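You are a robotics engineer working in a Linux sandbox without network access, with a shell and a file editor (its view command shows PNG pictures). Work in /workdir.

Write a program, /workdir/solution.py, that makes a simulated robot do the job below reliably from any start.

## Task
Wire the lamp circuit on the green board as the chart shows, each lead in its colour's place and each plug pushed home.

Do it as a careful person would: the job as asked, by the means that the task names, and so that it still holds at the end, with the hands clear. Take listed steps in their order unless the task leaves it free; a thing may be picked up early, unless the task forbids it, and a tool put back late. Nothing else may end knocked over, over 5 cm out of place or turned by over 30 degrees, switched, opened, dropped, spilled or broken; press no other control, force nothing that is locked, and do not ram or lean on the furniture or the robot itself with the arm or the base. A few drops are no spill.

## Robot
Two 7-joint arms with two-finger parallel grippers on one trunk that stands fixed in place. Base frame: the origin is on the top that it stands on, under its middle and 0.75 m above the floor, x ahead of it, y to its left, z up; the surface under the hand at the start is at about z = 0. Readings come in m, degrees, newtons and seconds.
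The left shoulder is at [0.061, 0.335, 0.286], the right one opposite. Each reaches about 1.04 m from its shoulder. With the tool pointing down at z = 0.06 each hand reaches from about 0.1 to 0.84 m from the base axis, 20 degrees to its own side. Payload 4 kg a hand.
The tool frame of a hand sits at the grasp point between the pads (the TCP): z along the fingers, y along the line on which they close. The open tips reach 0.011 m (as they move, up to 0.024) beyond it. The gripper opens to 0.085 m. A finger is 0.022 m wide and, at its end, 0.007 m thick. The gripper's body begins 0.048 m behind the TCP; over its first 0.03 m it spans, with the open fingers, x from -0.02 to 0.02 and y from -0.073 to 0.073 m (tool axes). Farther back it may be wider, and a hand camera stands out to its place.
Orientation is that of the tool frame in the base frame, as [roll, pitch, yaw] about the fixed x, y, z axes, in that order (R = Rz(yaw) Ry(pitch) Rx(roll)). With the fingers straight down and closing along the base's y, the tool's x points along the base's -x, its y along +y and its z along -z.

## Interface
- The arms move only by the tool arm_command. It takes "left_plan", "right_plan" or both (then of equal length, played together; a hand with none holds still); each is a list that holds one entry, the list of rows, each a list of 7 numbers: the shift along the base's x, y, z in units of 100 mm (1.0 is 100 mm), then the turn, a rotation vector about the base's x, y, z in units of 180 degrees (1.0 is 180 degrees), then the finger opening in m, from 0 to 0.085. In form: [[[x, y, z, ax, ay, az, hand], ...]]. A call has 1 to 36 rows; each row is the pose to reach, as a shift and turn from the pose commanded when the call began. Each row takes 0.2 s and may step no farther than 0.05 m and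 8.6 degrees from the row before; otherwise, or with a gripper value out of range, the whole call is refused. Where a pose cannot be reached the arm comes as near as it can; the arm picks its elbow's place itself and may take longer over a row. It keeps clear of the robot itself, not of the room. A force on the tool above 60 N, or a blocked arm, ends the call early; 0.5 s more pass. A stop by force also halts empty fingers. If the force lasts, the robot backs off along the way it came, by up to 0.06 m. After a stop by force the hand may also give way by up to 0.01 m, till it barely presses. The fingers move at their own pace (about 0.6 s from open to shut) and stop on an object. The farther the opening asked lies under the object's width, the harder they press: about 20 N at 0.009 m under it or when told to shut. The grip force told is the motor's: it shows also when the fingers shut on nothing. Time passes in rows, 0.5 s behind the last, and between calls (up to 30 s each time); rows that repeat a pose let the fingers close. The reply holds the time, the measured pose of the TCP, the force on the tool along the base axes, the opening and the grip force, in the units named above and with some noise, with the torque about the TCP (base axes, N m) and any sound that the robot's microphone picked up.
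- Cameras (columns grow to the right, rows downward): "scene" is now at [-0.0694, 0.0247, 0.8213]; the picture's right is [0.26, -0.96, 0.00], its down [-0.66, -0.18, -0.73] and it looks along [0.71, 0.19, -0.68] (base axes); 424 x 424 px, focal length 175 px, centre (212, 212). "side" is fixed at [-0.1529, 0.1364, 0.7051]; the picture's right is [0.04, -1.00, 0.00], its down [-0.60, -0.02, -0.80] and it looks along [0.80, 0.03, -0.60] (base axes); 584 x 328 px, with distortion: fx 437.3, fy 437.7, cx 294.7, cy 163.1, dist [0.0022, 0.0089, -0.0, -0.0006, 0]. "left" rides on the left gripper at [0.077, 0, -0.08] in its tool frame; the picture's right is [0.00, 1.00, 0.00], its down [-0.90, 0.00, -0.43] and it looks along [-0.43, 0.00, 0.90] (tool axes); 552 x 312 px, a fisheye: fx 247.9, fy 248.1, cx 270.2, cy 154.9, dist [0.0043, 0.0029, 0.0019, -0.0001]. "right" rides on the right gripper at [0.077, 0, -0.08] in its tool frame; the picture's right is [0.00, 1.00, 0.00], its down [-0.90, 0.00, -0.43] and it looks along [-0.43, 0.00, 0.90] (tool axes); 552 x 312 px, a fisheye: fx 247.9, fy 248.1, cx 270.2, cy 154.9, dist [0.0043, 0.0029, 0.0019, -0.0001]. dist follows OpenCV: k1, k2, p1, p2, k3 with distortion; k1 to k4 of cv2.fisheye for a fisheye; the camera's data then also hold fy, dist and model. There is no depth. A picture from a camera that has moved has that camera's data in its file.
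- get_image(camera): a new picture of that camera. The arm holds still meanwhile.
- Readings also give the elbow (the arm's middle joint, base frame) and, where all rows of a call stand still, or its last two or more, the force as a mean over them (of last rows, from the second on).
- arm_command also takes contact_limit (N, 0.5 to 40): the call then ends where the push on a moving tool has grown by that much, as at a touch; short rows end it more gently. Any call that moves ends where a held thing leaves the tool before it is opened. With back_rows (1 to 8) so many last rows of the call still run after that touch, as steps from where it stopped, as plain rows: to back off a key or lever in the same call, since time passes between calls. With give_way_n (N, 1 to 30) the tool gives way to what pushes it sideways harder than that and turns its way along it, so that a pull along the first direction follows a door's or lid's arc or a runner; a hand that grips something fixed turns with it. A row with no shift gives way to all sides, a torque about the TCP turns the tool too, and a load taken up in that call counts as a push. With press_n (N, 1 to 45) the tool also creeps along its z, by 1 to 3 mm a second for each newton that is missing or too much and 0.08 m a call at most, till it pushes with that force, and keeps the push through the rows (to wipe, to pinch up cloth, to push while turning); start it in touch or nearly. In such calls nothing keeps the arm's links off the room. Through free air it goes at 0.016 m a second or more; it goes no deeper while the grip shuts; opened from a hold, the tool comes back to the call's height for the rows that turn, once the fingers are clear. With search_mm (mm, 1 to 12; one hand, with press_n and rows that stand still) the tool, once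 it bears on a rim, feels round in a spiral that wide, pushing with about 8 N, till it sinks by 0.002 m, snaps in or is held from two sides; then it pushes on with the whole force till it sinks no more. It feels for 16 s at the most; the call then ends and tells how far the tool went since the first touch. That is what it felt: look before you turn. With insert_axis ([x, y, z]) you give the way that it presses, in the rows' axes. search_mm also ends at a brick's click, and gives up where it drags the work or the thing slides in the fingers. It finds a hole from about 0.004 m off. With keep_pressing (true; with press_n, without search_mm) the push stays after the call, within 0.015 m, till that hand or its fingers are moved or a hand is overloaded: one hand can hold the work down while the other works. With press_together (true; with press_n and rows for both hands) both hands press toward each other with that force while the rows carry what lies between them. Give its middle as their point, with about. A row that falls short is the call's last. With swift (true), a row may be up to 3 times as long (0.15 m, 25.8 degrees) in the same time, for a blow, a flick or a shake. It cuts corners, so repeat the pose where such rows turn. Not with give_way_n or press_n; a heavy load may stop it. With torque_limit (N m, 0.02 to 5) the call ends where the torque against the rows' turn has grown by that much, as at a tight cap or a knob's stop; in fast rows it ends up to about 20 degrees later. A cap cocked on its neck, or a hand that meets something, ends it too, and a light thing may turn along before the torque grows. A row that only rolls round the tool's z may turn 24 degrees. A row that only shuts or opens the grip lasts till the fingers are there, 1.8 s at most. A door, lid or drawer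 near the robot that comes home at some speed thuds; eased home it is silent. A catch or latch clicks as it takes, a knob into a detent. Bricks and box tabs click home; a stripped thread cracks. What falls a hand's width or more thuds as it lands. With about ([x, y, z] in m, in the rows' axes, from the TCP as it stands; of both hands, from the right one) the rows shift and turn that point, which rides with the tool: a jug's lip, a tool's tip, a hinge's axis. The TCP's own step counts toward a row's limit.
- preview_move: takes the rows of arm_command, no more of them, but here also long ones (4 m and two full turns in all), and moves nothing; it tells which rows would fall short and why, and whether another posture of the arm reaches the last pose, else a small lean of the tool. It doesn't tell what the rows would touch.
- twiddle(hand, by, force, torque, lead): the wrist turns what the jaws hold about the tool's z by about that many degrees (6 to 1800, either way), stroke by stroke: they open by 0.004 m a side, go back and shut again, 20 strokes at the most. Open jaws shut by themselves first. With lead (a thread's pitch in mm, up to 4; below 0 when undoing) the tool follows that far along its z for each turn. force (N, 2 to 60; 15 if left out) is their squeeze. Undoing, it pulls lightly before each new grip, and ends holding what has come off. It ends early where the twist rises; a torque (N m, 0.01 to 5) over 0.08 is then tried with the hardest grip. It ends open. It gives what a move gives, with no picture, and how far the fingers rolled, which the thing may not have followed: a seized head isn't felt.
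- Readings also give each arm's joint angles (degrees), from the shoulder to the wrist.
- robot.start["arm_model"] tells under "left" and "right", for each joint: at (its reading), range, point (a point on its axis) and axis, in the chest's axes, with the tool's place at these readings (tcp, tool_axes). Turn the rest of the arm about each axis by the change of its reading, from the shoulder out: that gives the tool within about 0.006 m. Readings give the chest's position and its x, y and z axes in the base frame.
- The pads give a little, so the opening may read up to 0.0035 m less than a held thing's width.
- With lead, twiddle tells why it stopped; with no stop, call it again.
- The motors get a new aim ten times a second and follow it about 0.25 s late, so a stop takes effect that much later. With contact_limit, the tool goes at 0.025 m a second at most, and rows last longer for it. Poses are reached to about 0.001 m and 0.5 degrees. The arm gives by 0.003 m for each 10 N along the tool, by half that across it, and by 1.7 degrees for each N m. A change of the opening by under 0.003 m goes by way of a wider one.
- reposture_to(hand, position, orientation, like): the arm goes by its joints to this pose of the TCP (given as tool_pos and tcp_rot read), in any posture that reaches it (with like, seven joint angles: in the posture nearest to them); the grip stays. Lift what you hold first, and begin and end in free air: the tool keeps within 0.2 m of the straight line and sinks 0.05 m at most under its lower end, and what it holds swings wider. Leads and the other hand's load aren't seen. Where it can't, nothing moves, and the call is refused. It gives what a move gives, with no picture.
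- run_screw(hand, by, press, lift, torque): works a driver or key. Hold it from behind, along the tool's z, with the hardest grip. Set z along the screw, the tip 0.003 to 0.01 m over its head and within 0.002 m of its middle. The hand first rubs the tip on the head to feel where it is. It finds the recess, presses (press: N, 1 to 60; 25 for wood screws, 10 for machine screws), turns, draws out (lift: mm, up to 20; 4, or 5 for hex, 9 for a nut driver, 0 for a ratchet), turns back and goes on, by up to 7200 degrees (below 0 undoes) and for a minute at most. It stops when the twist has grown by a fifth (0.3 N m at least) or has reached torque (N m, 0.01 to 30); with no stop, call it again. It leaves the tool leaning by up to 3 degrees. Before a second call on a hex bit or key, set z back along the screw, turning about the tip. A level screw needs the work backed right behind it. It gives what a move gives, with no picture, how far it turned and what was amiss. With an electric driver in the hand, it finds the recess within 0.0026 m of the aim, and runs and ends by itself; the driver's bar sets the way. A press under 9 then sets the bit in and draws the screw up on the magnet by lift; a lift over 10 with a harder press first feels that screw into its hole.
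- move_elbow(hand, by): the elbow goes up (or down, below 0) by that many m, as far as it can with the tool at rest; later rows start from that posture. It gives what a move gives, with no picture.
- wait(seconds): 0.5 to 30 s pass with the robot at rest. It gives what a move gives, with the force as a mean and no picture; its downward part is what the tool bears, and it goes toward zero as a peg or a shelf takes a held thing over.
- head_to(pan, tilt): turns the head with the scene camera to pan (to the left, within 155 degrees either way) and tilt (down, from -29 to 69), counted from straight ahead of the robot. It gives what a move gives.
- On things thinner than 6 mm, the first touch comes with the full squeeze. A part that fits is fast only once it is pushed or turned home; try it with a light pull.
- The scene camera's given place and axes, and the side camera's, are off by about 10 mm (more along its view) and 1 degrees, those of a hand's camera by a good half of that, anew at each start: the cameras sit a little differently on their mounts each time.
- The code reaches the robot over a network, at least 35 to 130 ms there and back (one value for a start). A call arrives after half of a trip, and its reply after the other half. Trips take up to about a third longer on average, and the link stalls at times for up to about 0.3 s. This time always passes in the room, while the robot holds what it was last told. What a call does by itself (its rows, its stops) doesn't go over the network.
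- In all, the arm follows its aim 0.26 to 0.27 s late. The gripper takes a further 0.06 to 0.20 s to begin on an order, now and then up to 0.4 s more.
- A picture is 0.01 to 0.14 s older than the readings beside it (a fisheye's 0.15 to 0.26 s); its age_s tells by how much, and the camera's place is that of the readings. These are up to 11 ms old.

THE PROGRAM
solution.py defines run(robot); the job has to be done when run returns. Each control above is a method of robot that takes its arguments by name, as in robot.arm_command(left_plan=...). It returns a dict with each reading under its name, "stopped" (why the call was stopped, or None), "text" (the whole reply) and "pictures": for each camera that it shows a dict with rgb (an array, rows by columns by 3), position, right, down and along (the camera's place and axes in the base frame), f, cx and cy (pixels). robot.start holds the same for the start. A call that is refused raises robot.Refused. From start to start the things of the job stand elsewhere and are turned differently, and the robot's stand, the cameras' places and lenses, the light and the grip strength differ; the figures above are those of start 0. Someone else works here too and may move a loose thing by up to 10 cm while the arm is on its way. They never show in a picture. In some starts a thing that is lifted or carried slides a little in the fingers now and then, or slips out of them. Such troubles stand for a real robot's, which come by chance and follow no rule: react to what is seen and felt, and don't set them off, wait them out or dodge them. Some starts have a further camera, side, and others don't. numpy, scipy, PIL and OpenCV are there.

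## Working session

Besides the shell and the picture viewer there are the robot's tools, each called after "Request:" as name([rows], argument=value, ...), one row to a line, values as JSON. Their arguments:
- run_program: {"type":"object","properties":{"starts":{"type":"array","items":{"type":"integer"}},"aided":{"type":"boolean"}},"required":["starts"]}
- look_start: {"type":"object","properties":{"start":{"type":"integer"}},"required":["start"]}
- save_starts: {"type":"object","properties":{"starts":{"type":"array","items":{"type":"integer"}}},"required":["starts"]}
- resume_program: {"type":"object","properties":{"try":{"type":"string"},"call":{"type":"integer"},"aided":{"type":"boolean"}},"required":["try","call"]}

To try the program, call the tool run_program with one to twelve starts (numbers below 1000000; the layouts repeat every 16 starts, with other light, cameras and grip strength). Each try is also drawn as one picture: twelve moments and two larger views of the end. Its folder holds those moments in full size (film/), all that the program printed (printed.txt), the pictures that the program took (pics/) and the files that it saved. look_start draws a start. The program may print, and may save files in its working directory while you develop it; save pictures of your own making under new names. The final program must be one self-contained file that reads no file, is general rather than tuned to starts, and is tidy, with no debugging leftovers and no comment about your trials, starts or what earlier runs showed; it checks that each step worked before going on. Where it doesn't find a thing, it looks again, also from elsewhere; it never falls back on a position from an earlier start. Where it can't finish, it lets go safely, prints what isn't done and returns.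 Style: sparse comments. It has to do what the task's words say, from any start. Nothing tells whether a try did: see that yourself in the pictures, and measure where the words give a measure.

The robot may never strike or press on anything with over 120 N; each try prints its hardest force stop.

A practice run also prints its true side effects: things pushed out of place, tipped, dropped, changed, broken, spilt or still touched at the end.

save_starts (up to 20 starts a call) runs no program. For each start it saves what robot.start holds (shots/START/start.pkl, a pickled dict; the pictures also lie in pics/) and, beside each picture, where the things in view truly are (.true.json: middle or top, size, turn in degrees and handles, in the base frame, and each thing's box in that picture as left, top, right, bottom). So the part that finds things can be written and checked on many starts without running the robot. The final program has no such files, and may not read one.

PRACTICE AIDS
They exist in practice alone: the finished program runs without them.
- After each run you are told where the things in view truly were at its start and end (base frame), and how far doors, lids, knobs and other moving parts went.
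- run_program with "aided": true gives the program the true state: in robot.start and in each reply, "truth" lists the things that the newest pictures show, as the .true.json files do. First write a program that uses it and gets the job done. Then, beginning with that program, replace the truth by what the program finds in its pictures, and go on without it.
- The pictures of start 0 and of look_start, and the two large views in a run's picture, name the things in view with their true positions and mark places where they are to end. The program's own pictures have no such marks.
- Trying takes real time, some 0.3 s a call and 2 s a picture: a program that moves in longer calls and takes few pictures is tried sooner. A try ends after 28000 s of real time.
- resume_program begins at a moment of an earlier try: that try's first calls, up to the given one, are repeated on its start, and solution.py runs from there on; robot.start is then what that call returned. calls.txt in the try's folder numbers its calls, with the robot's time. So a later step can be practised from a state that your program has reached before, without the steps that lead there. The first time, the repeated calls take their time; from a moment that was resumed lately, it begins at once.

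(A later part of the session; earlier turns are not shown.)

```bash
cd /workdir && cat src/c_plug.py src/d_hand.py
```

```text
# ---------------------------------------------------------------- plugs

class Plug(Frame):
    """Origin in the front face of the body, z out along the pin, y across (level, or along the jaws)."""

    @classmethod
    def pointing(cls, front, axis, across=None):
        across = unit(np.cross(axis, UP) if across is None else across - (across @ axis) * axis)
        return cls(front, np.column_stack([np.cross(across, axis), across, axis]))

    @property
    def axis(self):
        return self.R[:, 2]

    @property
    def middle(self):
        return self.at(BODY / 2)

    @property
    def dip(self):
        return float(np.degrees(np.arcsin(-self.axis[2])))

    def at(self, back):
        return self.o - np.multiply.outer(back, self.axis)

    def nudged(self, d):
        frame = super().nudged(d)
        return Plug(frame.o, frame.R)

    def inside(self, frame):
        return Plug(frame.into(self.o), frame.R.T @ self.R)

    def carried_by(self, frame):
        return Plug(frame.out(self.o), frame.R @ self.R)


def plug_probes():
    """Points back and aside from the front face, weighted for what is and is not coloured there."""
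    groups = (([(b, s) for b in np.arange(0.002, 0.027, 0.004) for s in (-0.004, 0, 0.004)], 0.8),
              ([(b, 0) for b in (0.031, 0.034, 0.038, 0.042)], 0.2),
              ([(b, s) for b in np.arange(0.002, 0.042, 0.005) for s in (-0.0095, 0.0095)], -0.5),
              ([(b, s) for b in (0.033, 0.037) for s in (-0.0065, 0.0065)], -0.15),
              ([(b, s) for b in (-0.002, -0.006, -0.010) for s in (-0.004, 0, 0, 0, 0.004)], -0.5))
    return (np.array([p for points, _ in groups for p in points]),
            np.array([weight / len(points) for points, weight in groups for _ in points]))


def plug_scores(view, share, middles, axes):
    """How well the picture shows a plug at each middle along each axis; 1 at best."""
    probes, weights = plug_probes()
    middles, axes = np.broadcast_arrays(middles, axes)
    aside = unit(np.cross(axes, middles - view.camera.o))
    points = (middles[..., None, :] + (BODY / 2 - probes[:, :1]) * axes[..., None, :]
              + probes[:, 1:] * aside[..., None, :])
    return view.sample(share, points) @ weights


def match_plug(view, share, middle):
    """The best level plug near a point: score, plug."""
    axes = np.array([heading(turn) for turn in range(0, 360, 5)])
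    for step, span in ((0.003, range(-3, 4)), (0.001, range(-2, 3))):
        spots = middle + step * np.array([(i, j, 0) for i in span for j in span])
        scores = plug_scores(view, share, spots[:, None], axes)
        i, j = np.unravel_index(scores.argmax(), scores.shape)
        middle = spots[i]
    return float(scores[i, j]), Plug.pointing(middle + axes[j] * BODY / 2, axes[j])


def spot_plugs(view, colour, area, half_x, half_y):
    """Plugs of a colour that seem to lie in the xy plane of area: (score, plug)."""
    cell, share = 0.0015, view.share(colour)
    xs, ys = np.arange(-half_x, half_x, cell), np.arange(-half_y, half_y, cell)
    thick = cv2.GaussianBlur(view.unroll(share, area, xs, ys), (0, 0), 0.005 / cell)
    found = []
    for _ in range(24):
        _, peak, _, (i, j) = cv2.minMaxLoc(thick)
        if peak < 0.42:
            break
        cv2.circle(thick, (i, j), int(0.02 / cell), 0, -1)
        found.append(match_plug(view, share, area.out([xs[i], ys[j], 0])))
    return found


def at_height(view, points, heights):
    """Where the camera's rays through points meet heights."""
    eye = view.camera.o
    return eye + np.asarray((heights - eye[2]) / (points[..., 2] - eye[2]))[..., None] * (points - eye)


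def cross_bearings(first, second, colour, seen):
    """The plug in space, from how it seems to lie in the first view and from the second: score, plug."""
    ray = unit(seen.middle - first.camera.o)
    middles = at_height(first, seen.middle, np.arange(PLUG_R, 0.11, 0.002))
    axes = unit(seen.axis + np.tan(np.radians(np.arange(-45, 61, 5)))[:, None] * ray)
    middles = middles[:, None, None] + np.arange(-0.006, 0.0061, 0.002)[:, None] * axes[:, None]
    axes = np.broadcast_to(axes[:, None], middles.shape)
    scores = sum(plug_scores(view, view.share(colour), middles, axes) for view in (first, second)) / 2
    best = np.unravel_index((scores - 0.1 * abs(axes[..., 2])).argmax(), scores.shape)
    return float(scores[best]), Plug.pointing(middles[best] + axes[best] * BODY / 2, axes[best])


def plug_outline(view, plug, front=True):
    """The coloured part's outline as the camera sees it, in the plug's frame: points, directions."""
    eye, axis = plug.into(view.camera.o), np.array([0.0, 0.0, 1.0])
    facing = unit(eye * [1, 1, 0])
    aside = np.cross(axis, facing)
    points, inward, along = [], [], []
    for start, end, first, last, count in ((0, BODY, PLUG_R, PLUG_R, 12), (BODY, NECK, PLUG_R, NECK_R, 3),
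                                           (NECK, SLEEVE, NECK_R, SLEEVE_R, 4)):
        for part in (np.arange(count) + 1) / (count + 1):
            for side in (aside, -aside):
                points.append((first + part * (last - first)) * side - (start + part * (end - start)) * axis)
                along.append(unit((last - first) * side - (end - start) * axis))
                inward.append(unit((last - first) * -axis - (end - start) * side))
    rim = facing * (-1 if eye[2] > 0 else 1)
    for a in np.radians([-50, -40, -30, -20, 20, 30, 40, 50] if front else []):
        points.append(PLUG_R * (np.cos(a) * rim + np.sin(a) * aside))
        inward.append(-axis)
        along.append(np.cos(a) * aside - np.sin(a) * rim)
    return np.array(points), np.array([inward, along])


def fit_plug(views, colour, plug, slack, reaches=(4, 2.5, 1.5), front=True):
    """Refine a plug's pose; slack is how far it may be off along and about its axes. Gives plug, share met."""
    tints = [view.tint(colour) for view in views]
    d = np.zeros(6)

    def errors(d):
        now = plug.nudged(d)
        return np.concatenate([misfit(v, now.out(o[0]), f) for v, o, f in zip(views, outlines, found)])

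    for reach in reaches:
        now = plug.nudged(d)
        outlines = [plug_outline(view, now, front) for view in views]
        found = [find_edges(view, tint, now.out(points), directions @ now.R.T, reach, 4)
                 for view, tint, (points, directions) in zip(views, tints, outlines)]
        d = solve(lambda d: np.r_[softened(errors(d), reach / 3), 0.6 * d / np.r_[slack, 0.01]], d)
    return plug.nudged(d), (abs(errors(d)) < 1.3).sum() / sum(len(o[0]) for o in outlines)


def slide_plug(view, colour, plug, slides, front=True):
    """Which slide along its axis best fits the plug's front and shoulder: score, slide."""
    points, (inward, _) = plug_outline(view, plug, front)
    ends = abs(inward[:, 2]) > 0.3
    moved = plug.out(points[ends]) + slides[:, None, None] * plug.axis
    share = view.share(colour)
    contrast = sum(view.sample(share, moved + step * inward[ends] @ plug.R.T) * np.sign(step)
                   for step in (0.0005, 0.0012, -0.0005, -0.0012)).mean(1) / 2
    scores = plug_scores(view, share, plug.at(BODY / 2 - slides), plug.axis)
    best = (scores + (0.5 if front else 4) * contrast).argmax()
    return float(scores[best]), float(slides[best])
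# ---------------------------------------------------------------- the arm

FLIP = np.diag([1.0, -1.0, -1.0])
UPPER_ARM, FOREARM, WRIST_TO_TCP = 0.4208, 0.3143, 0.3095
FINGER_CORNER = np.array([-0.011, 0.0, 0.0244])


class Trouble(Exception):
    """A step did not work."""


def attitude(turn, tilt, roll=0.0):
    """Tool axes with the camera towards azimuth turn, and the fingers tilted that way from straight down."""
    return Rot.from_euler("ZYX", [turn, -tilt, roll], degrees=True).as_matrix() @ FLIP


def angles_of(axes):
    return Rot.from_matrix(axes @ FLIP).as_euler("ZYX", degrees=True) * [1, -1, 1]


def working_turn(turn):
    """The same azimuth within the range that the left wrist turns through."""
    return wrap(turn + 20.0) - 20.0


def gripper_points(opening):
    """Points on the outside of the fingers, the linkage and the housings, in the tool frame."""
    half = opening / 2
    sections = [(0.011, half + 0.0075, 0.0244), (0.011, half + 0.0135, 0.016), (0.011, half + 0.0135, 0.004),
                (0.013, half + 0.0135, -0.008), (0.014, half + 0.0145, -0.02), (0.014, half + 0.026, -0.032),
                (0.02, half + 0.039, -0.048), (0.02, 0.068, -0.072), (0.038, 0.038, -0.105), (0.047, 0.047, -0.16)]
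    points = [(i * x, j * y, z) for x, y, z in sections for i in (-1, 0, 1) for j in (-1, 1)]
    points += [(i * 0.011, j * half, z) for i in (-1, 0, 1) for j in (-1, 1) for z in (0.0244, 0.012)]
    points += [(x, y, z) for x in (-0.056, 0.065, 0.099) for y in (-0.02, 0, 0.02) for z in (-0.084, -0.123)]
    return np.array(points)


class Hand:
    def __init__(self, robot, side):
        self.robot, self.side, self.reply = robot, side, robot.start
        self.opening = float(np.clip(self.read("grip_width"), 0, 0.085))
        self.shoulder = np.array(robot.start["chest position"]) + robot.start["arm_model"][side]["point"][1]
        self.turn = 180.0
        self.offset = np.zeros(3)
        self.mount = np.zeros(6)
        self.aim = self.read("tool_pos")
        self.heard = ""
        self.ridge = None

    def read(self, name):
        return np.array(self.reply[f"{self.side}_{name}"], float)

    @property
    def tool(self):
        axes = Rot.from_euler("xyz", self.read("tcp_rot"), degrees=True).as_matrix()
        return Frame(self.read("tool_pos") + self.offset, axes)

    @property
    def angles(self):
        turn, tilt, roll = angles_of(self.tool.R)
        return np.array([self.turn + wrap(turn - self.turn), tilt, roll])

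    @property
    def force(self):
        return self.read("mean force" if f"{self.side}_mean force" in self.reply else "wrist_force")

    def highest_elbow(self, wrist):
        span = wrist - self.shoulder
        length = np.linalg.norm(span)
        along = min(UPPER_ARM, (length ** 2 + UPPER_ARM ** 2 - FOREARM ** 2) / (2 * length))
        return self.shoulder + along * unit(span) + np.sqrt(UPPER_ARM ** 2 - along ** 2) * unit(UP - span * span[2] / length ** 2)

    def reaches(self, place, angles):
        """Whether the arm takes this pose with its elbow up and its wrist clear of its limits."""
        fingers = attitude(*angles)[:, 2]
        wrist = place - WRIST_TO_TCP * fingers
        if not 0.3 < np.linalg.norm(wrist - self.shoulder) < 0.72:
            return False
        bend = np.degrees(np.arccos(unit(wrist - self.highest_elbow(wrist)) @ fingers))
        return bend < 111 and abs(angles[0] - azimuth(wrist - self.shoulder)) < 160

    def mind_elbow(self):
        """Raise the elbow where the upper arm would otherwise sink onto the chart's ridge."""
        now, best = (np.linalg.norm(np.linspace(self.shoulder, elbow, 22)[:, None] - self.ridge, axis=2).min()
                     for elbow in (self.read("elbow"), self.highest_elbow(self.tool.out([0, 0, -WRIST_TO_TCP]))))
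        note("elbow", now, best)
        if now < min(0.12, best - 0.006):
            self.took(self.robot.move_elbow(hand=self.side, by=0.07))

    def look(self):
        view = View(self.robot.get_image(camera=self.side)["pictures"][self.side], self.mount)
        # The camera's given place tells the hand's place more truly than the TCP reading does.
        self.offset = self.offset + view.given.o - self.tool.out(CAMERA_AT)
        return view

    def took(self, reply):
        self.reply = reply
        self.heard += str(reply.get("heard", ""))
        self.turn += wrap(angles_of(self.tool.R)[0] - self.turn)

    def play(self, poses, **options):
        """Run poses as rows; tells whether they ran to their end."""
        axes = self.tool.R
        for i in range(0, len(poses), 24):
            part = poses[i:i + 24]
            rows = [[*map(float, (pose.o - self.offset - self.aim) * 10),
                     *map(float, Rot.from_matrix(pose.R @ axes.T).as_rotvec() / np.pi), self.opening] for pose in part]
            self.took(self.robot.arm_command(**{f"{self.side}_plan": [rows]}, **options))
            self.aim, axes = part[-1].o - self.offset, part[-1].R
            off = self.read("tool_pos") - self.aim
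            if self.reply["stopped"] or any("out of reach" in key for key in self.reply) or np.linalg.norm(off) > 0.02:
                self.aim = self.read("tool_pos")
                return False
        if np.linalg.norm(self.force) < 2:
            self.aim = self.aim + 0.3 * off
        return True

    def go(self, *stops, opening=None, pace=1.0, **options):
        """Move through stops, each a place and (turn, tilt); tells whether the last one was reached."""
        if opening is not None:
            self.opening = float(opening)
        path = np.array([np.r_[self.aim + self.offset, self.angles]] + [np.r_[p, angles, 0.0][:6] for p, angles in stops])
        steps = np.diff(path, axis=0)
        effort = np.maximum(np.linalg.norm(steps[:, :3], axis=1) / 0.04, np.linalg.norm(steps[:, 3:], axis=1) / 6.5)
        marks = np.r_[0, np.cumsum(effort / pace + 1e-9)]
        count = int(np.ceil(marks[-1])) + 2
        speed = np.minimum(np.minimum(np.arange(1, count + 1), np.arange(count, 0, -1)), 3.0)
        times = np.r_[np.cumsum(speed) / speed.sum(), 1, 1] * marks[-1]
        track = np.column_stack([np.interp(times, marks, column) for column in path.T])
        poses = [Frame(row[:3], attitude(*row[3:])) for row in track]
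        self.play(poses, **options)
        askew = np.degrees(Rot.from_matrix(self.tool.R @ poses[-1].R.T).magnitude())
        there = np.linalg.norm(self.tool.o - poses[-1].o) < 0.005 and askew < 2.5
        if there and self.ridge is not None:
            self.mind_elbow()
        return there

    def must_go(self, *stops, **options):
        if not self.go(*stops, **options):
            raise Trouble(self.reply["stopped"] or "the hand fell short of its pose")

    def slide_to(self, place, step=0.01, **options):
        start, axes = self.aim + self.offset, self.tool.R
        count = max(2, int(np.ceil(np.linalg.norm(place - start) / step)))
        parts = np.r_[np.arange(1, count + 1) / count, 1, 1]
        return self.play([Frame(start + part * (place - start), axes) for part in parts], **options)

    def grip(self, opening):
        self.opening = float(opening)
        self.play([Frame(self.aim + self.offset, self.tool.R)] * 4)
        return float(self.read("grip_width"))

    def shut_on(self, width):
        """Meet a thing of about this width softly, then squeeze; gives the width between the fingers."""
        self.grip(width - 0.0013)
        return self.grip(0.0)

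    def straighten(self):
        """In free air with the fingers down: bring the elbow back up and the wrist back to its usual side."""
        joints = self.read("joint angles")
        if abs(joints[2]) < 35 and abs(joints[4]) < 45 and joints[5] > 0:
            return
        swing = azimuth(self.tool.o - self.shoulder)
        like = [-swing, 35.0, 0.0, 70.0, 0.0, 75.0, float(np.clip(swing - self.angles[0], -170, 170))]
        try:
            self.took(self.robot.reposture_to(hand=self.side, position=self.read("tool_pos").tolist(),
                                              orientation=self.read("tcp_rot").tolist(), like=like))
        except self.robot.Refused:
            return
        self.aim = self.read("tool_pos")
```

```bash
cd /workdir && head -c 29000 src/e_job.py
```

```text
# ---------------------------------------------------------------- the job

GRIP_BACK = 0.021
PLUG_TURN = -95.0
# Where to feel for a hole, ahead and across from the aim; the hand's camera judges distance less well than direction.
POKES = sorted(((0.0013 * i - 0.0005, 0.0015 * (j + i % 2 / 2)) for i in range(-6, 7) for j in range(-1, 2)),
               key=lambda spot: np.log1p((spot[0] / 0.0015 + 0.7) ** 2) + (spot[1] / 0.0009) ** 2)[:25]


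def box_distance(points, low, high):
    q = np.maximum(np.asarray(low) - points, points - np.asarray(high))
    return np.linalg.norm(np.maximum(q, 0), axis=-1) + np.minimum(q.max(-1), 0)


def grasp_pose(plug, lean, skew=0.0, aside=0.0, depth=0.0056):
    """Place and angles of a hand that leans back over the wire by lean, its finger corners depth under the axis."""
    angles = (working_turn(azimuth(plug.axis) + skew), lean - plug.dip)
    corner = plug.at(GRIP_BACK) - depth * plug.R[:, 0] + aside * plug.R[:, 1]
    place = corner - attitude(*angles) @ FINGER_CORNER
    lowest = Frame(place, attitude(*angles)).out(gripper_points(0.02))[:, 2].min()
    return place + max(0.0, 0.0008 - lowest) * UP, angles


class Job:
    def __init__(self, robot):
        self.robot = robot
        self.hand = Hand(robot, "left")
        self.board = self.chart = self.held = self.lay_pose = None
        self.wiring, self.lying, self.caught = {}, {}, {}
        self.filled, self.snapped, self.home, self.checked = set(), set(), set(), set()
        self.side = PLUG_TURN
        self.mistaken = []
        self.room = BOARD_HALF[0] + 0.1

    def socket(self, name):
        return self.board.out([*SOCKETS[name], 0])

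    def front_corner(self, end):
        return self.board.out([end * BOARD_HALF[0], -BOARD_HALF[1], -BOARD_TOP])

    def clearance(self, points, but=None):
        """How far points keep from the board, the chart and the plugs."""
        local = self.board.into(points)
        gaps = [box_distance(local, [*-BOARD_HALF, -1], [*BOARD_HALF, 0])]
        gaps += [box_distance(local, [x - a, y - b, -1], [x + a, y + b, h]) for x, y, a, b, h in PARTS]
        for x, y in (SOCKETS[name] for name in self.filled):
            gaps.append(box_distance(local, [x, y, -1], [x, y, SLEEVE]) - PLUG_R)
        for plug in (plug for plugs in self.lying.values() for plug in plugs):
            if but is None or np.linalg.norm(plug.middle - but.middle) > 0.015:
                gaps.append(box_distance(plug.into(points), [0, 0, -BODY], [0, 0, 0]) - PLUG_R + 0.003)
        if self.chart is not None:
            gaps.append(box_distance(self.chart.into(points), [-CHART_HALF, -0.175, -CHART_DEPTH], [CHART_HALF, 0.14, 0]) - 0.01)
        return np.min(gaps + [self.room - local[..., 0]], axis=0).min(-1)

    def within_room(self, place, angles):
        """The pose, drawn back to where the table is known to be free: a wall may stand beyond the lamp's end."""
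        farthest = self.board.into(Frame(place, attitude(*angles)).out(gripper_points(0.04)))[:, 0].max()
        return place - max(0.0, farthest + 0.02 - self.room) * self.board.R[:, 0], angles

    # ---- looking

    def vantage(self, local, turn, tilt):
        """A pose over the board, drawn towards the shoulder as far as the reach asks."""
        place, angles = self.board.out(local), (working_turn(self.board.yaw + turn), tilt)
        for _ in range(20):
            if self.hand.reaches(place, angles):
                break
            place = place + 0.012 * unit((self.hand.shoulder - place) * [1, 1, 0]) * np.sign(
                np.linalg.norm((self.hand.shoulder - place)[:2]) - 0.4)
        return place, angles

    def rise_to(self, place, angles, opening=0.085):
        """Up and out of the wires first, then over with the fingers down; tells whether the hand got there."""
        hand = self.hand
        here, (turn, tilt, _) = hand.tool.o, hand.angles
        if here[2] < 0.18:
            hand.go(self.within_room(np.r_[here[:2], 0.18], (turn, np.clip(tilt, -15, 15))))
        there = hand.go((place, angles), opening=opening)
        if not there:
            hand.straighten()
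            there = hand.go((place, angles))
        if place[2] > 0.2:
            hand.straighten()
        return there

    def find_board(self):
        pictures = self.robot.start["pictures"]
        sights = [spot_board(View(pictures[name]), lifts=(-0.015, 0.015)) for name in ("left", "right") if name in pictures]
        for pan, tilt in ((None, None), (30, 50), (0, 55), (60, 50), (-30, 50)):
            if max((score for score, _ in sights), default=0) > 0.45:
                break
            if pan is not None:
                self.robot.head_to(pan=pan, tilt=tilt)
            sights.append(spot_board(View(self.robot.get_image(camera="scene")["pictures"]["scene"])))
        score, guess = max(sights, key=lambda sight: sight[0])
        if score < 0.3:
            raise Trouble("the board is not to be seen")
        self.board = Frame([*guess.o[:2], BOARD_TOP], guess.R)

    def follow_board(self, view, enough=0.5):
        """The board as this view shows it, also if it has been moved; None if it does not."""
        board, _, met = fit_board([view], self.board, self.hand.mount, False, (5, 3, 2, 2))
        if met < enough:
            score, guess = spot_board(view, self.board)
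            if guess is None:
                return None
            board, _, met = fit_board([view], guess, self.hand.mount, False, (10, 6, 3, 2, 2))
        note("board", board.o, board.yaw, met)
        return board if met >= enough else None

    def survey(self):
        """See the board from all round, which also tells how the hand's camera really sits."""
        hand = self.hand
        tour = [((0, -0.1, 0.26), 90, 5), ((0.1, -0.1, 0.19), 0, 8), ((0, -0.13, 0.15), -90, 5), ((0.03, -0.15, 0.12), -150, -8)]
        for _ in range(3):
            views, boards = [], []
            for stop in tour:
                if not self.rise_to(*self.vantage(*stop)):
                    continue
                view = hand.look()
                score, guess = spot_board(view, self.board, np.arange(-0.036, 0.037, 0.012))
                if score < 0.35:
                    score, guess = spot_board(view, lifts=(-0.02, 0, 0.02))
                if score >= 0.35:
                    views.append(view)
                    boards.append(guess)
                    self.board = Frame([*guess.o[:2], BOARD_TOP], guess.R)
            if len(views) >= 3:
                board, mount, _ = fit_board(views, *guess_mount(views, boards), True, (12, 8, 5, 3, 2, 2))
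                each = [fit_board([view], board, mount, False, (3, 2)) for view in views]
                note("survey", board.o, board.yaw, mount, [(np.round((b.o - board.o) * 1e3, 2), round(m, 2)) for b, _, m in each])
                if all(m > 0.5 and np.linalg.norm(b.o - board.o) < 0.001 for b, _, m in each):
                    self.board, hand.mount = board, mount
                    return
            tour.reverse()
        raise Trouble("the board could not be measured")

    def read_chart(self):
        dots = {}
        for x, z, tilt in ((0, 0.25, -24), (-0.08, 0.22, -30), (0.08, 0.22, -30), (-0.16, 0.27, -22), (0.16, 0.27, -22), (0, 0.3, -12)):
            self.rise_to(*self.vantage((x, -0.06, z), -90, tilt))
            view = self.hand.look()
            drawing = spot_chart(view, self.board)
            if drawing is None:
                continue
            self.chart = drawing
            self.hand.ridge = drawing.out([(x, 0.14, 0) for x in np.linspace(-CHART_HALF, CHART_HALF, 22)])
            dots.update(read_dots(view, drawing))
            note("chart", drawing.o, dots)
            if sorted(dots.values()) == sorted(2 * COLOURS):
                self.wiring = dots
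                return
        raise Trouble("the chart could not be read")

    def is_loose(self, view, plug):
        """False for what only looks like a lying plug: print, parts of the board, and plugs in sockets."""
        ray = at_height(view, plug.middle, np.arange(PLUG_R, 0.3, 0.004))
        local = self.board.into(ray)
        columns = [(*SOCKETS[name], SLEEVE + 0.01) for name in self.filled] + [(*PARTS[2][:2], PARTS[2][4])]
        if any(box_distance(local, [x, y, 0], [x, y, h]).min() < 0.01 for x, y, h in columns):
            return False
        if self.chart is not None:
            if box_distance(self.chart.into(ray), [-CHART_HALF, -0.165, -0.1], [CHART_HALF, 0.14, 0]).min() < 0.002:
                return False
        over_board = (abs(self.board.into(at_height(view, plug.middle, BOARD_TOP))[:2]) < BOARD_HALF).all()
        return over_board == (plug.middle[2] > BOARD_TOP)

    def loose_plugs(self, view, colour, centre, half_x, half_y):
        """The loose plugs of a colour round a centre, the surest first."""
        found = [sight for z in (PLUG_R, BOARD_TOP + PLUG_R)
                 for sight in spot_plugs(view, colour, Frame([*centre[:2], z], self.board.R), half_x, half_y)]
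        plugs = []
        for score, plug in sorted(found, key=lambda sight: -sight[0]):
            if score > 0.62 and self.is_loose(view, plug) and all(
                    np.linalg.norm(plug.middle - other.at(BODY * 0.8)) > 0.03 for other in plugs):
                note("  seen", colour, round(score, 2), self.board.into(plug.middle).round(3), round(wrap(azimuth(plug.axis) - self.board.yaw)))
                plugs.append(plug)
        return plugs

    def open_sockets(self, colour):
        return [name for name in SOCKETS if self.wiring[name] == colour and name not in self.filled]

    def overview(self, wanted):
        """Find the board and the loose plugs; looks from further places until one of the wanted colour shows."""
        for stop in (((0, -0.17, 0.28), -90, 3), ((-0.18, -0.1, 0.22), -100, 0), ((0.16, -0.08, 0.2), -80, 0),
                     ((0, -0.02, 0.24), -90, 0), ((0, -0.2, 0.2), -170, 0), ((0.05, -0.18, 0.22), 0, 5)):
            self.rise_to(*self.vantage(*stop))
            view = self.hand.look()
            board = self.follow_board(view)
            if board is None:
                continue
            self.board = board
            for colour in COLOURS:
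                plugs = self.loose_plugs(view, colour, board.out([0, -0.12, 0]), 0.5, 0.32) if self.open_sockets(colour) else []
                plugs = [p for p in plugs if all(np.linalg.norm(p.middle - m) > 0.015 for m in self.mistaken)]
                self.lying[colour] = plugs[:len(self.open_sockets(colour))]
                self.room = max([self.room] + [board.into(plug.middle)[0] + 0.065 for plug in self.lying[colour]])
                if len(self.lying[colour]) == 2:
                    wire = board.into(np.linspace(*(plug.at(SLEEVE) for plug in self.lying[colour]), 80))[:, :2]
                    gaps = box_distance(wire, -BOARD_HALF, BOARD_HALF)
                    if gaps.min() < 0.02:
                        self.caught[colour] = np.sign(wire[gaps.argmin(), 0])
            if self.lying[wanted]:
                return
        self.mistaken = []
        raise Trouble(f"no loose {wanted} plug is to be seen")

    # ---- picking up

    def plan_grasp(self, plug, crowded=False):
        """The best grasp from which the plug can be set upright: cost, place, angles, opening; None if there is none."""
        best = None
        for lean in (50, 45, 40, 55):
            for skew in (0, 8, -8, 16, -16, 24, -24):
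                for opening, aside in ((0.03, 0), (0.023, 0), (0.026, 0.003), (0.026, -0.003)):
                    cost = abs(lean - 50) / 10 + abs(skew) / 8 + (opening < 0.03) * (-0.3 if crowded else 0.3) + abs(aside) * 150
                    if best is not None and cost > best[0]:
                        continue
                    place, angles = grasp_pose(plug, lean, skew, aside, 0.0026 if crowded else 0.0056)
                    if not (self.hand.reaches(place, angles) and self.hand.reaches(place + 0.06 * UP, angles)):
                        continue
                    gap = self.clearance(Frame(place, attitude(*angles)).out(gripper_points(opening)), plug)
                    gap += 0.005 * (plug.middle[2] > BOARD_TOP)
                    cost += max(0.0, 0.005 - gap) * 600
                    if gap > 0.0005 and (best is None or cost < best[0]):
                        best = (cost, place, angles, opening)
        return best

    def choose(self, colour):
        """Which plug to take and its socket, so that the lead's other end is dragged least."""
        plugs, sockets = self.lying[colour], self.open_sockets(colour)
        options = []
        for plug in plugs:
            grasp = self.plan_grasp(plug)
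            for name in sockets:
                cost = 0.5 if grasp is None else 0.005 * grasp[0]
                cost += 0.5 * np.linalg.norm(plug.middle - self.socket(name))
                if colour in self.caught:
                    cost += 3 * np.linalg.norm(plug.middle - self.front_corner(self.caught[colour]))
                for other, rest in ((o, r) for o in plugs for r in sockets if o is not plug and r != name):
                    cost += 0.5 * np.linalg.norm(other.middle - self.socket(rest))
                    cost += 0.5 * abs(np.linalg.norm(other.middle - self.socket(name)) - 0.27)
                options.append((cost, plug, name))
        return min(options, key=lambda option: option[0])[1:]

    def close_view(self, plug, eyes):
        """Look at a plug, ahead of the fingers, from the first of these (aside, height) that the arm can take."""
        hand = self.hand
        turn = working_turn(azimuth(plug.axis))
        for angles in ((turn, 28), (turn, 14), (np.clip(turn, -150, 100), 5), (PLUG_TURN, 5)):
            for aside, height in eyes:
                eye = plug.middle + aside * plug.R[:, 1] + height * (UP - np.tan(np.radians(angles[1] - 19)) * heading(angles[0]))
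                place = eye - attitude(*angles) @ CAMERA_AT
                points = Frame(place, attitude(*angles)).out(gripper_points(0.04))
                if hand.reaches(place, angles) and self.clearance(points) > 0.015:
                    stops = [(place, angles)]
                    if abs(angles[0] - hand.angles[0]) > 25:
                        upright = next((p for p in (place, (place + hand.tool.o) / 2) if hand.reaches(p, (angles[0], 5))), hand.tool.o)
                        stops.insert(0, self.within_room(np.r_[upright[:2], max(upright[2], 0.2)], (angles[0], 5)))
                    hand.must_go(*stops, opening=0.04)
                    return hand.look()
        raise Trouble("the plug is out of reach")

    def measure(self, colour, rough):
        """The pose of a loose plug from two close views, and whether another lead lies against it."""
        out = np.sign(rough.R[:, 1] @ -self.board.R[:, 1]) or 1.0
        first = self.close_view(rough, [(0.11 * out, 0.2), (0.07 * out, 0.21), (-0.11 * out, 0.2), (0.06 * out, 0.25)])
        plugs = self.loose_plugs(first, colour, rough.middle, 0.14, 0.14)
        if not plugs:
            self.mistaken.append(rough.middle)
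            raise Trouble(f"the {colour} plug is not where it seemed to be")
        seen = min(plugs, key=lambda plug: np.linalg.norm(plug.middle - rough.middle) + 0.03 * plugs.index(plug))
        side = np.sign((first.camera.o - seen.middle) @ seen.R[:, 1])
        second = self.close_view(seen, [(-0.05 * side, 0.18), (-0.05 * side, 0.21), (-0.02 * side, 0.2),
                                        (0.015 * side, 0.18), (-0.04 * side, 0.25)])
        score, plug = cross_bearings(first, second, colour, seen)
        plug, met = fit_plug([first, second], colour, plug, [0.003, 0.003, 0.005, 0.1, 0.1])
        note("measured", round(score, 2), round(met, 2), plug.at(0.0135), plug.dip, truth=colour)
        if score < 0.6 or met < 0.6:
            self.mistaken.append(rough.middle)
            raise Trouble(f"two views of the {colour} plug do not agree")
        rest = PLUG_R + BODY / 2 * abs(plug.axis[2])
        if plug.middle[2] < rest + 0.002:
            axis = plug.axis if abs(plug.dip) > 3 else heading(azimuth(plug.axis))
            plug = Plug.pointing(np.r_[plug.middle[:2], PLUG_R + BODY / 2 * abs(axis[2])] + BODY / 2 * axis, axis)
        beside = np.array([plug.at(back) + side * aside * plug.R[:, 1] - 0.0045 * UP for back in np.arange(0.012, 0.034, 0.003)
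                           for side in (-1, 1) for aside in np.arange(0.006, 0.025, 0.002)])
        crowded = any((second.sample(second.share(other), beside) > 0.5).sum() > 1 for other in COLOURS if other != colour)
        return Plug.pointing(plug.o, plug.axis), crowded

    def pick(self, colour, rough):
        hand = self.hand
        plug, crowded = self.measure(colour, rough)
        self.lying[colour] = [other for other in self.lying[colour] if other is not rough]
        grasp = self.plan_grasp(plug, crowded)
        if grasp is None:
            self.shift(colour, plug)
            raise Trouble(f"the {colour} plug lay awkwardly")
        _, place, angles, opening = grasp
        note("grasp", grasp, crowded)
        hand.must_go((place + 0.05 * UP, angles), opening=opening)
        hand.must_go((place + 0.018 * UP, angles), pace=0.5)
        view = hand.look()
        again, met = fit_plug([view], colour, plug, [0.0001, 0.003, 0.003, 0.1, 0.002])
        note("again", (again.o - plug.o) * 1e3, met)
        if met < 0.55 or np.linalg.norm(again.middle - plug.middle) > 0.004:
            raise Trouble(f"the {colour} plug has moved")
        hand.slide_to(place + (again.middle - plug.middle) * [1, 1, 0], step=0.004)
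        if hand.force[2] > 2 or hand.reply["stopped"]:
            hand.slide_to(hand.tool.o + 0.0005 * UP)
        width = hand.shut_on(2 * PLUG_R)
        self.held = again.inside(hand.tool)
        centre = self.held.at(GRIP_BACK) * [1, 0, 1]
        axis = unit(self.held.axis * [1, 0, 1])
        self.held = Plug.pointing(centre + GRIP_BACK * axis, axis, np.array([0.0, 1.0, 0.0]))
        self.lay_pose = hand.tool.o, hand.angles
        if not 0.0105 < width < 0.0148:
            raise Trouble(f"the fingers shut to {width * 1000:.0f} mm, not on the plug alone")
        if plug.middle[2] > 2 * PLUG_R:
            self.lay_pose = grasp_pose(self.free_spot(colour, plug.middle), angles[1] + plug.dip)
        hand.slide_to(hand.tool.o + 0.03 * UP - 0.01 * heading(azimuth(plug.axis)))
        self.check_hold(colour)

    def free_spot(self, colour, near):
        """How a plug of this lead could lie in front of the board, slack and easy to take."""
        ends = [self.socket(name) for name in self.filled if self.wiring[name] == colour]
        other_end = (ends + [plug.middle for plug in self.lying[colour]] + [self.board.o])[0]
        options = []
        for middle in self.board.out([(x, y, PLUG_R - BOARD_TOP) for x in np.linspace(-0.24, 0.18, 8) for y in (-0.15, -0.2)]):
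            axis = heading(azimuth(middle - other_end))
            plug = Plug.pointing(middle + BODY / 2 * axis, axis)
            cost = abs(np.linalg.norm(middle - other_end) - 0.25) + 0.2 * np.linalg.norm(middle - near)
            options.append((cost + 4 * max(0.0, 0.045 - self.clearance(middle[None])), plug))
        plugs = [plug for _, plug in sorted(options, key=lambda option: option[0])]
        return next((plug for plug in plugs if self.plan_grasp(plug)), plugs[0])

    def shift(self, colour, plug):
        """Take a plug from above, any way round that fits, to lay it elsewhere."""
        hand, options = self.hand, []
        for skew, opening, cost in ((0, 0.024, 0), (25, 0.032, 2), (-25, 0.032, 2), (90, 0.064, 5)):
            for flip, tilt, aside in product((0, 180), (0, 15, -15), (0, 0.009, -0.009)):
                angles = (working_turn(azimuth(plug.axis) + skew + flip), tilt)
                points = gripper_points(opening) @ attitude(*angles).T
                place = plug.middle + aside * heading(angles[0]) - attitude(*angles) @ [0, 0, FINGER_CORNER[2]]
                place[2] = max(plug.middle[2] - 0.005, 0.001) - points[:, 2].min()
                gap = self.clearance(place + points, plug) + 0.005 * (plug.middle[2] > BOARD_TOP)
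                if gap > 0.0005 and hand.reaches(place, angles) and hand.reaches(place + 0.08 * UP, angles):
                    options.append((cost + abs(tilt) / 30 + abs(aside) * 80 + max(0.0, 0.005 - gap) * 600
                                    + abs(angles[0] - PLUG_TURN) / 500, place, angles, opening, skew, flip))
        if not options:
            raise Trouble(f"the {colour} plug cannot be gripped where it lies")
        _, place, (turn, tilt), opening, skew, flip = min(options, key=lambda option: option[0])
        note("shift", place, turn, tilt, opening, skew, flip)
        self.rise_to(np.r_[place[:2], 0.2], (turn, 0), opening)
        hand.must_go((place + 0.03 * UP, (turn, tilt)))
        hand.slide_to(place, step=0.004, contact_limit=5)
        if hand.shut_on(2 * PLUG_R) < 0.002:
            return
        spot = self.free_spot(colour, plug.middle)
        pointing = azimuth(plug.axis) if skew == 90 else turn + flip
        angles = (np.clip(turn + wrap(azimuth(spot.axis) - pointing), -190, 150), tilt)
        self.held = plug.inside(hand.tool)
        self.lay_pose = spot.middle + 0.002 * UP - attitude(*angles) @ self.held.middle, angles

    def free_wire(self, colour):
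        """Draw the wire out to the front, in case a corner of the board rests on it."""
        hand = self.hand
        end = self.caught.pop(colour)
        corner, outward = self.front_corner(end), self.board.R @ unit([0.3 * end, -1, 0])
        tail = self.held.at(SLEEVE)
        length = np.linalg.norm((hand.tool.out(tail) - corner)[:2])
        if length > 0.16 or self.board.into(hand.tool.o)[0] * end < BOARD_HALF[0] - 0.05:
            return
        turn, tilt, _ = hand.angles
        angles = (turn + np.clip(azimuth(outward) - turn, -45, 45), tilt)
        hand.must_go(*((corner + reach * outward + 0.025 * UP - attitude(*angles) @ tail, angles)
                       for reach in (max(0.75 * length, 0.03), length + 0.045)), contact_limit=12)
        note("freed", length, hand.force)
        self.check_hold(colour)

    def check_hold(self, colour):
        """See how the plug sits in the fingers now; gives the view."""
        hand = self.hand
        if hand.read("grip_width") < 0.009:
            self.held = None
            raise Trouble(f"the {colour} plug slipped out")
        view = hand.look()
        plug = self.held.carried_by(hand.tool)
        score, slide = slide_plug(view, colour, plug, np.arange(-0.014, 0.0141, 0.0005))
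        plug, met = fit_plug([view], colour, plug.nudged([0, 0, slide, 0, 0, 0]), [0.0001, 0.001, 0.004, 0.03, 0.002], (3, 2, 1.5))
        note("hold", round(score, 2), round(met, 2), (self.held.into(plug.inside(hand.tool).o) * 1e3).round(2), plug.at(0.0125), plug.dip, truth=colour)
        if score < 0.2 or met < 0.2:
            raise Trouble(f"the {colour} plug does not sit right in the fingers")
        self.held = plug.inside(hand.tool)
        return view

    def put_down(self):
        """Lay the held plug back where it was taken, or just open, and draw back."""
        hand = self.hand
        if self.held is not None:
            place, angles = self.lay_pose
            away = np.linalg.norm((hand.tool.o - place)[:2]) > 0.03 or abs(hand.angles[0] - angles[0]) > 20
            if away and hand.read("grip_width") > 0.002:
                here = np.r_[hand.tool.o[:2], max(0.12, hand.tool.o[2])]
                hand.go((here, hand.angles), (np.r_[(here + place)[:2] / 2, 0.12], ((hand.angles[0] + angles[0]) / 2, 0)),
                        (np.r_[place[:2], 0.11], (angles[0], min(angles[1], 15))), (place + 0.04 * UP, angles), contact_limit=8)
            if np.linalg.norm((hand.tool.o - place)[:2]) < 0.03 and hand.read("grip_width") > 0.002:
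                hand.slide_to(place + 0.002 * UP, step=0.004, contact_limit=8)
        self.held = None
        if hand.opening < 0.02:
            hand.grip(min(hand.read("grip_width") + 0.014, 0.085))
        if hand.tool.o[2] < 0.12:
            hand.slide_to(hand.tool.o - 0.04 * hand.tool.R[:, 2])

    # ---- plugging in

    def best_turn(self, name, point, tilt):
        """The side from which to bring a point of the tool to a socket, clear of the plugs round it."""
        options = []
        for turn in PLUG_TURN + np.arange(-50, 71, 5):
            home = self.socket(name) - attitude(turn, tilt) @ point
            if all(self.hand.reaches(home + z * UP + b * heading(turn), (turn, tilt)) for z, b in ((0, 0), (0.07, 0), (0.09, 0.06))):
                lane = Frame.level(*self.socket(name), turn)
                gap = min([0.05] + [box_distance(lane.into(self.socket(other)), [-0.015, 0, 0], [0.11, 0, 0])
                                    for other in self.filled - {name}])
                options.append((abs(turn - PLUG_TURN) / 3000 - gap, turn))
        if not options:
            raise Trouble(f"socket {name} is out of reach")
        return min(options)[1]

    def upright(self, name, tip_height, back=0.0):
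        """Place and angles that hold the plug upright with its tip over a socket, or back from there."""
        tilt = -np.degrees(np.arctan2(self.held.axis[0], self.held.axis[2]))
        tip = self.socket(name) + tip_height * UP + back * heading(self.side)
        return tip - attitude(self.side, tilt) @ self.held.at(-PIN), (self.side, tilt)

    def carry(self, colour, name):
        hand = self.hand
        self.side = self.best_turn(name, self.held.o, self.upright(name, 0)[1][1])
        place, angles = self.upright(name, 0.065, 0.06)
        here, turn = hand.tool.o, hand.angles[0]
        lifted = np.r_[here[:2] + 0.35 * (place - here)[:2], max(0.12, here[2])]
        nearly = np.r_[here[:2] + 0.8 * (place - here)[:2], place[2]]
        stops = [(here + 0.03 * UP, hand.angles), self.within_room(lifted, (turn, 5)), (nearly, (angles[0], -10)), (place, angles)]
        if not hand.go(*stops, contact_limit=3.5) and hand.read("grip_width") > 0.009:
            if not hand.reply["stopped"]:
                raise Trouble("the hand fell short of the socket")
            self.caught[colour] = np.sign(hand.force @ self.board.R[:, 0])
            raise Trouble(f"the {colour} lead is held back")
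        for tip_height, back in ((0.022, 0.035), (0.008, 0.0)):
            view = self.check_hold(colour)
            self.aim_at(view, name)
            hand.go(self.upright(name, tip_height, back), pace=0.5)

    def aim_at(self, view, name):
        """Bring the board's place up to date from a low view, which tells left and right better than distance."""
        board = self.follow_board(view, 0.35)
        if board is None:
            raise Trouble("the board is not where it was")
        off = board.out([*SOCKETS[name], 0]) - self.socket(name)
        across = self.hand.tool.R[:, 1]
        note("aim", (off @ across * 1e3).round(2), (off @ np.cross(UP, across) * 1e3).round(2))
        self.board = board if np.linalg.norm(off) > 0.002 else Frame(self.board.o + (off @ across) * across * [1, 1, 0], self.board.R)

    def tip(self):
        return self.hand.tool.out(self.held.at(-PIN))

    def tip_to(self, place, **options):
        return self.hand.slide_to(place - self.hand.tool.R @ self.held.at(-PIN), **options)

    def wire_across(self, view, name):
        """Whether a wire shows where the plug's body is to sit."""
        socket = self.socket(name)
        points = socket + np.array([r * heading(a) + z * UP for r in (0.003, 0.006, 0.008)
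                                    for a in range(0, 360, 10) for z in (0.002, 0.006, 0.01)])
        on_ring = np.linalg.norm(at_height(view, points, BOARD_TOP) - socket, axis=1) < RING_R + 0.003
        shares = [(view.sample(view.share(colour), points) > 0.5) & ~(on_ring & (colour == "red")) for colour in COLOURS]
        note("across", np.mean(shares, 1))
        return np.mean(shares, 1).max() > 0.025

    def clear_socket(self, colour, name):
        """Swing the plug out and back till no wire lies across the socket; gives the last view."""
        view = self.check_hold(colour)
        for aside, back in ((0.07, 0), (-0.07, 0), (0.07, -0.05), (-0.07, -0.05)):
            if not self.wire_across(view, name):
                break
            place, angles = self.upright(name, 0.06)
            out = self.within_room(place + aside * heading(self.side + 90) + back * heading(self.side), angles)
            self.hand.go((place, angles), out, contact_limit=3)
            self.hand.go((place, angles), self.upright(name, 0.008), contact_limit=5)
            view = self.check_hold(colour)
        return view

    def poke(self, spot):
        """Lower the pin at a spot, and follow it as long as it slides down a socket's rim; tells whether it is in."""
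        self.tip_to(spot + 0.
```

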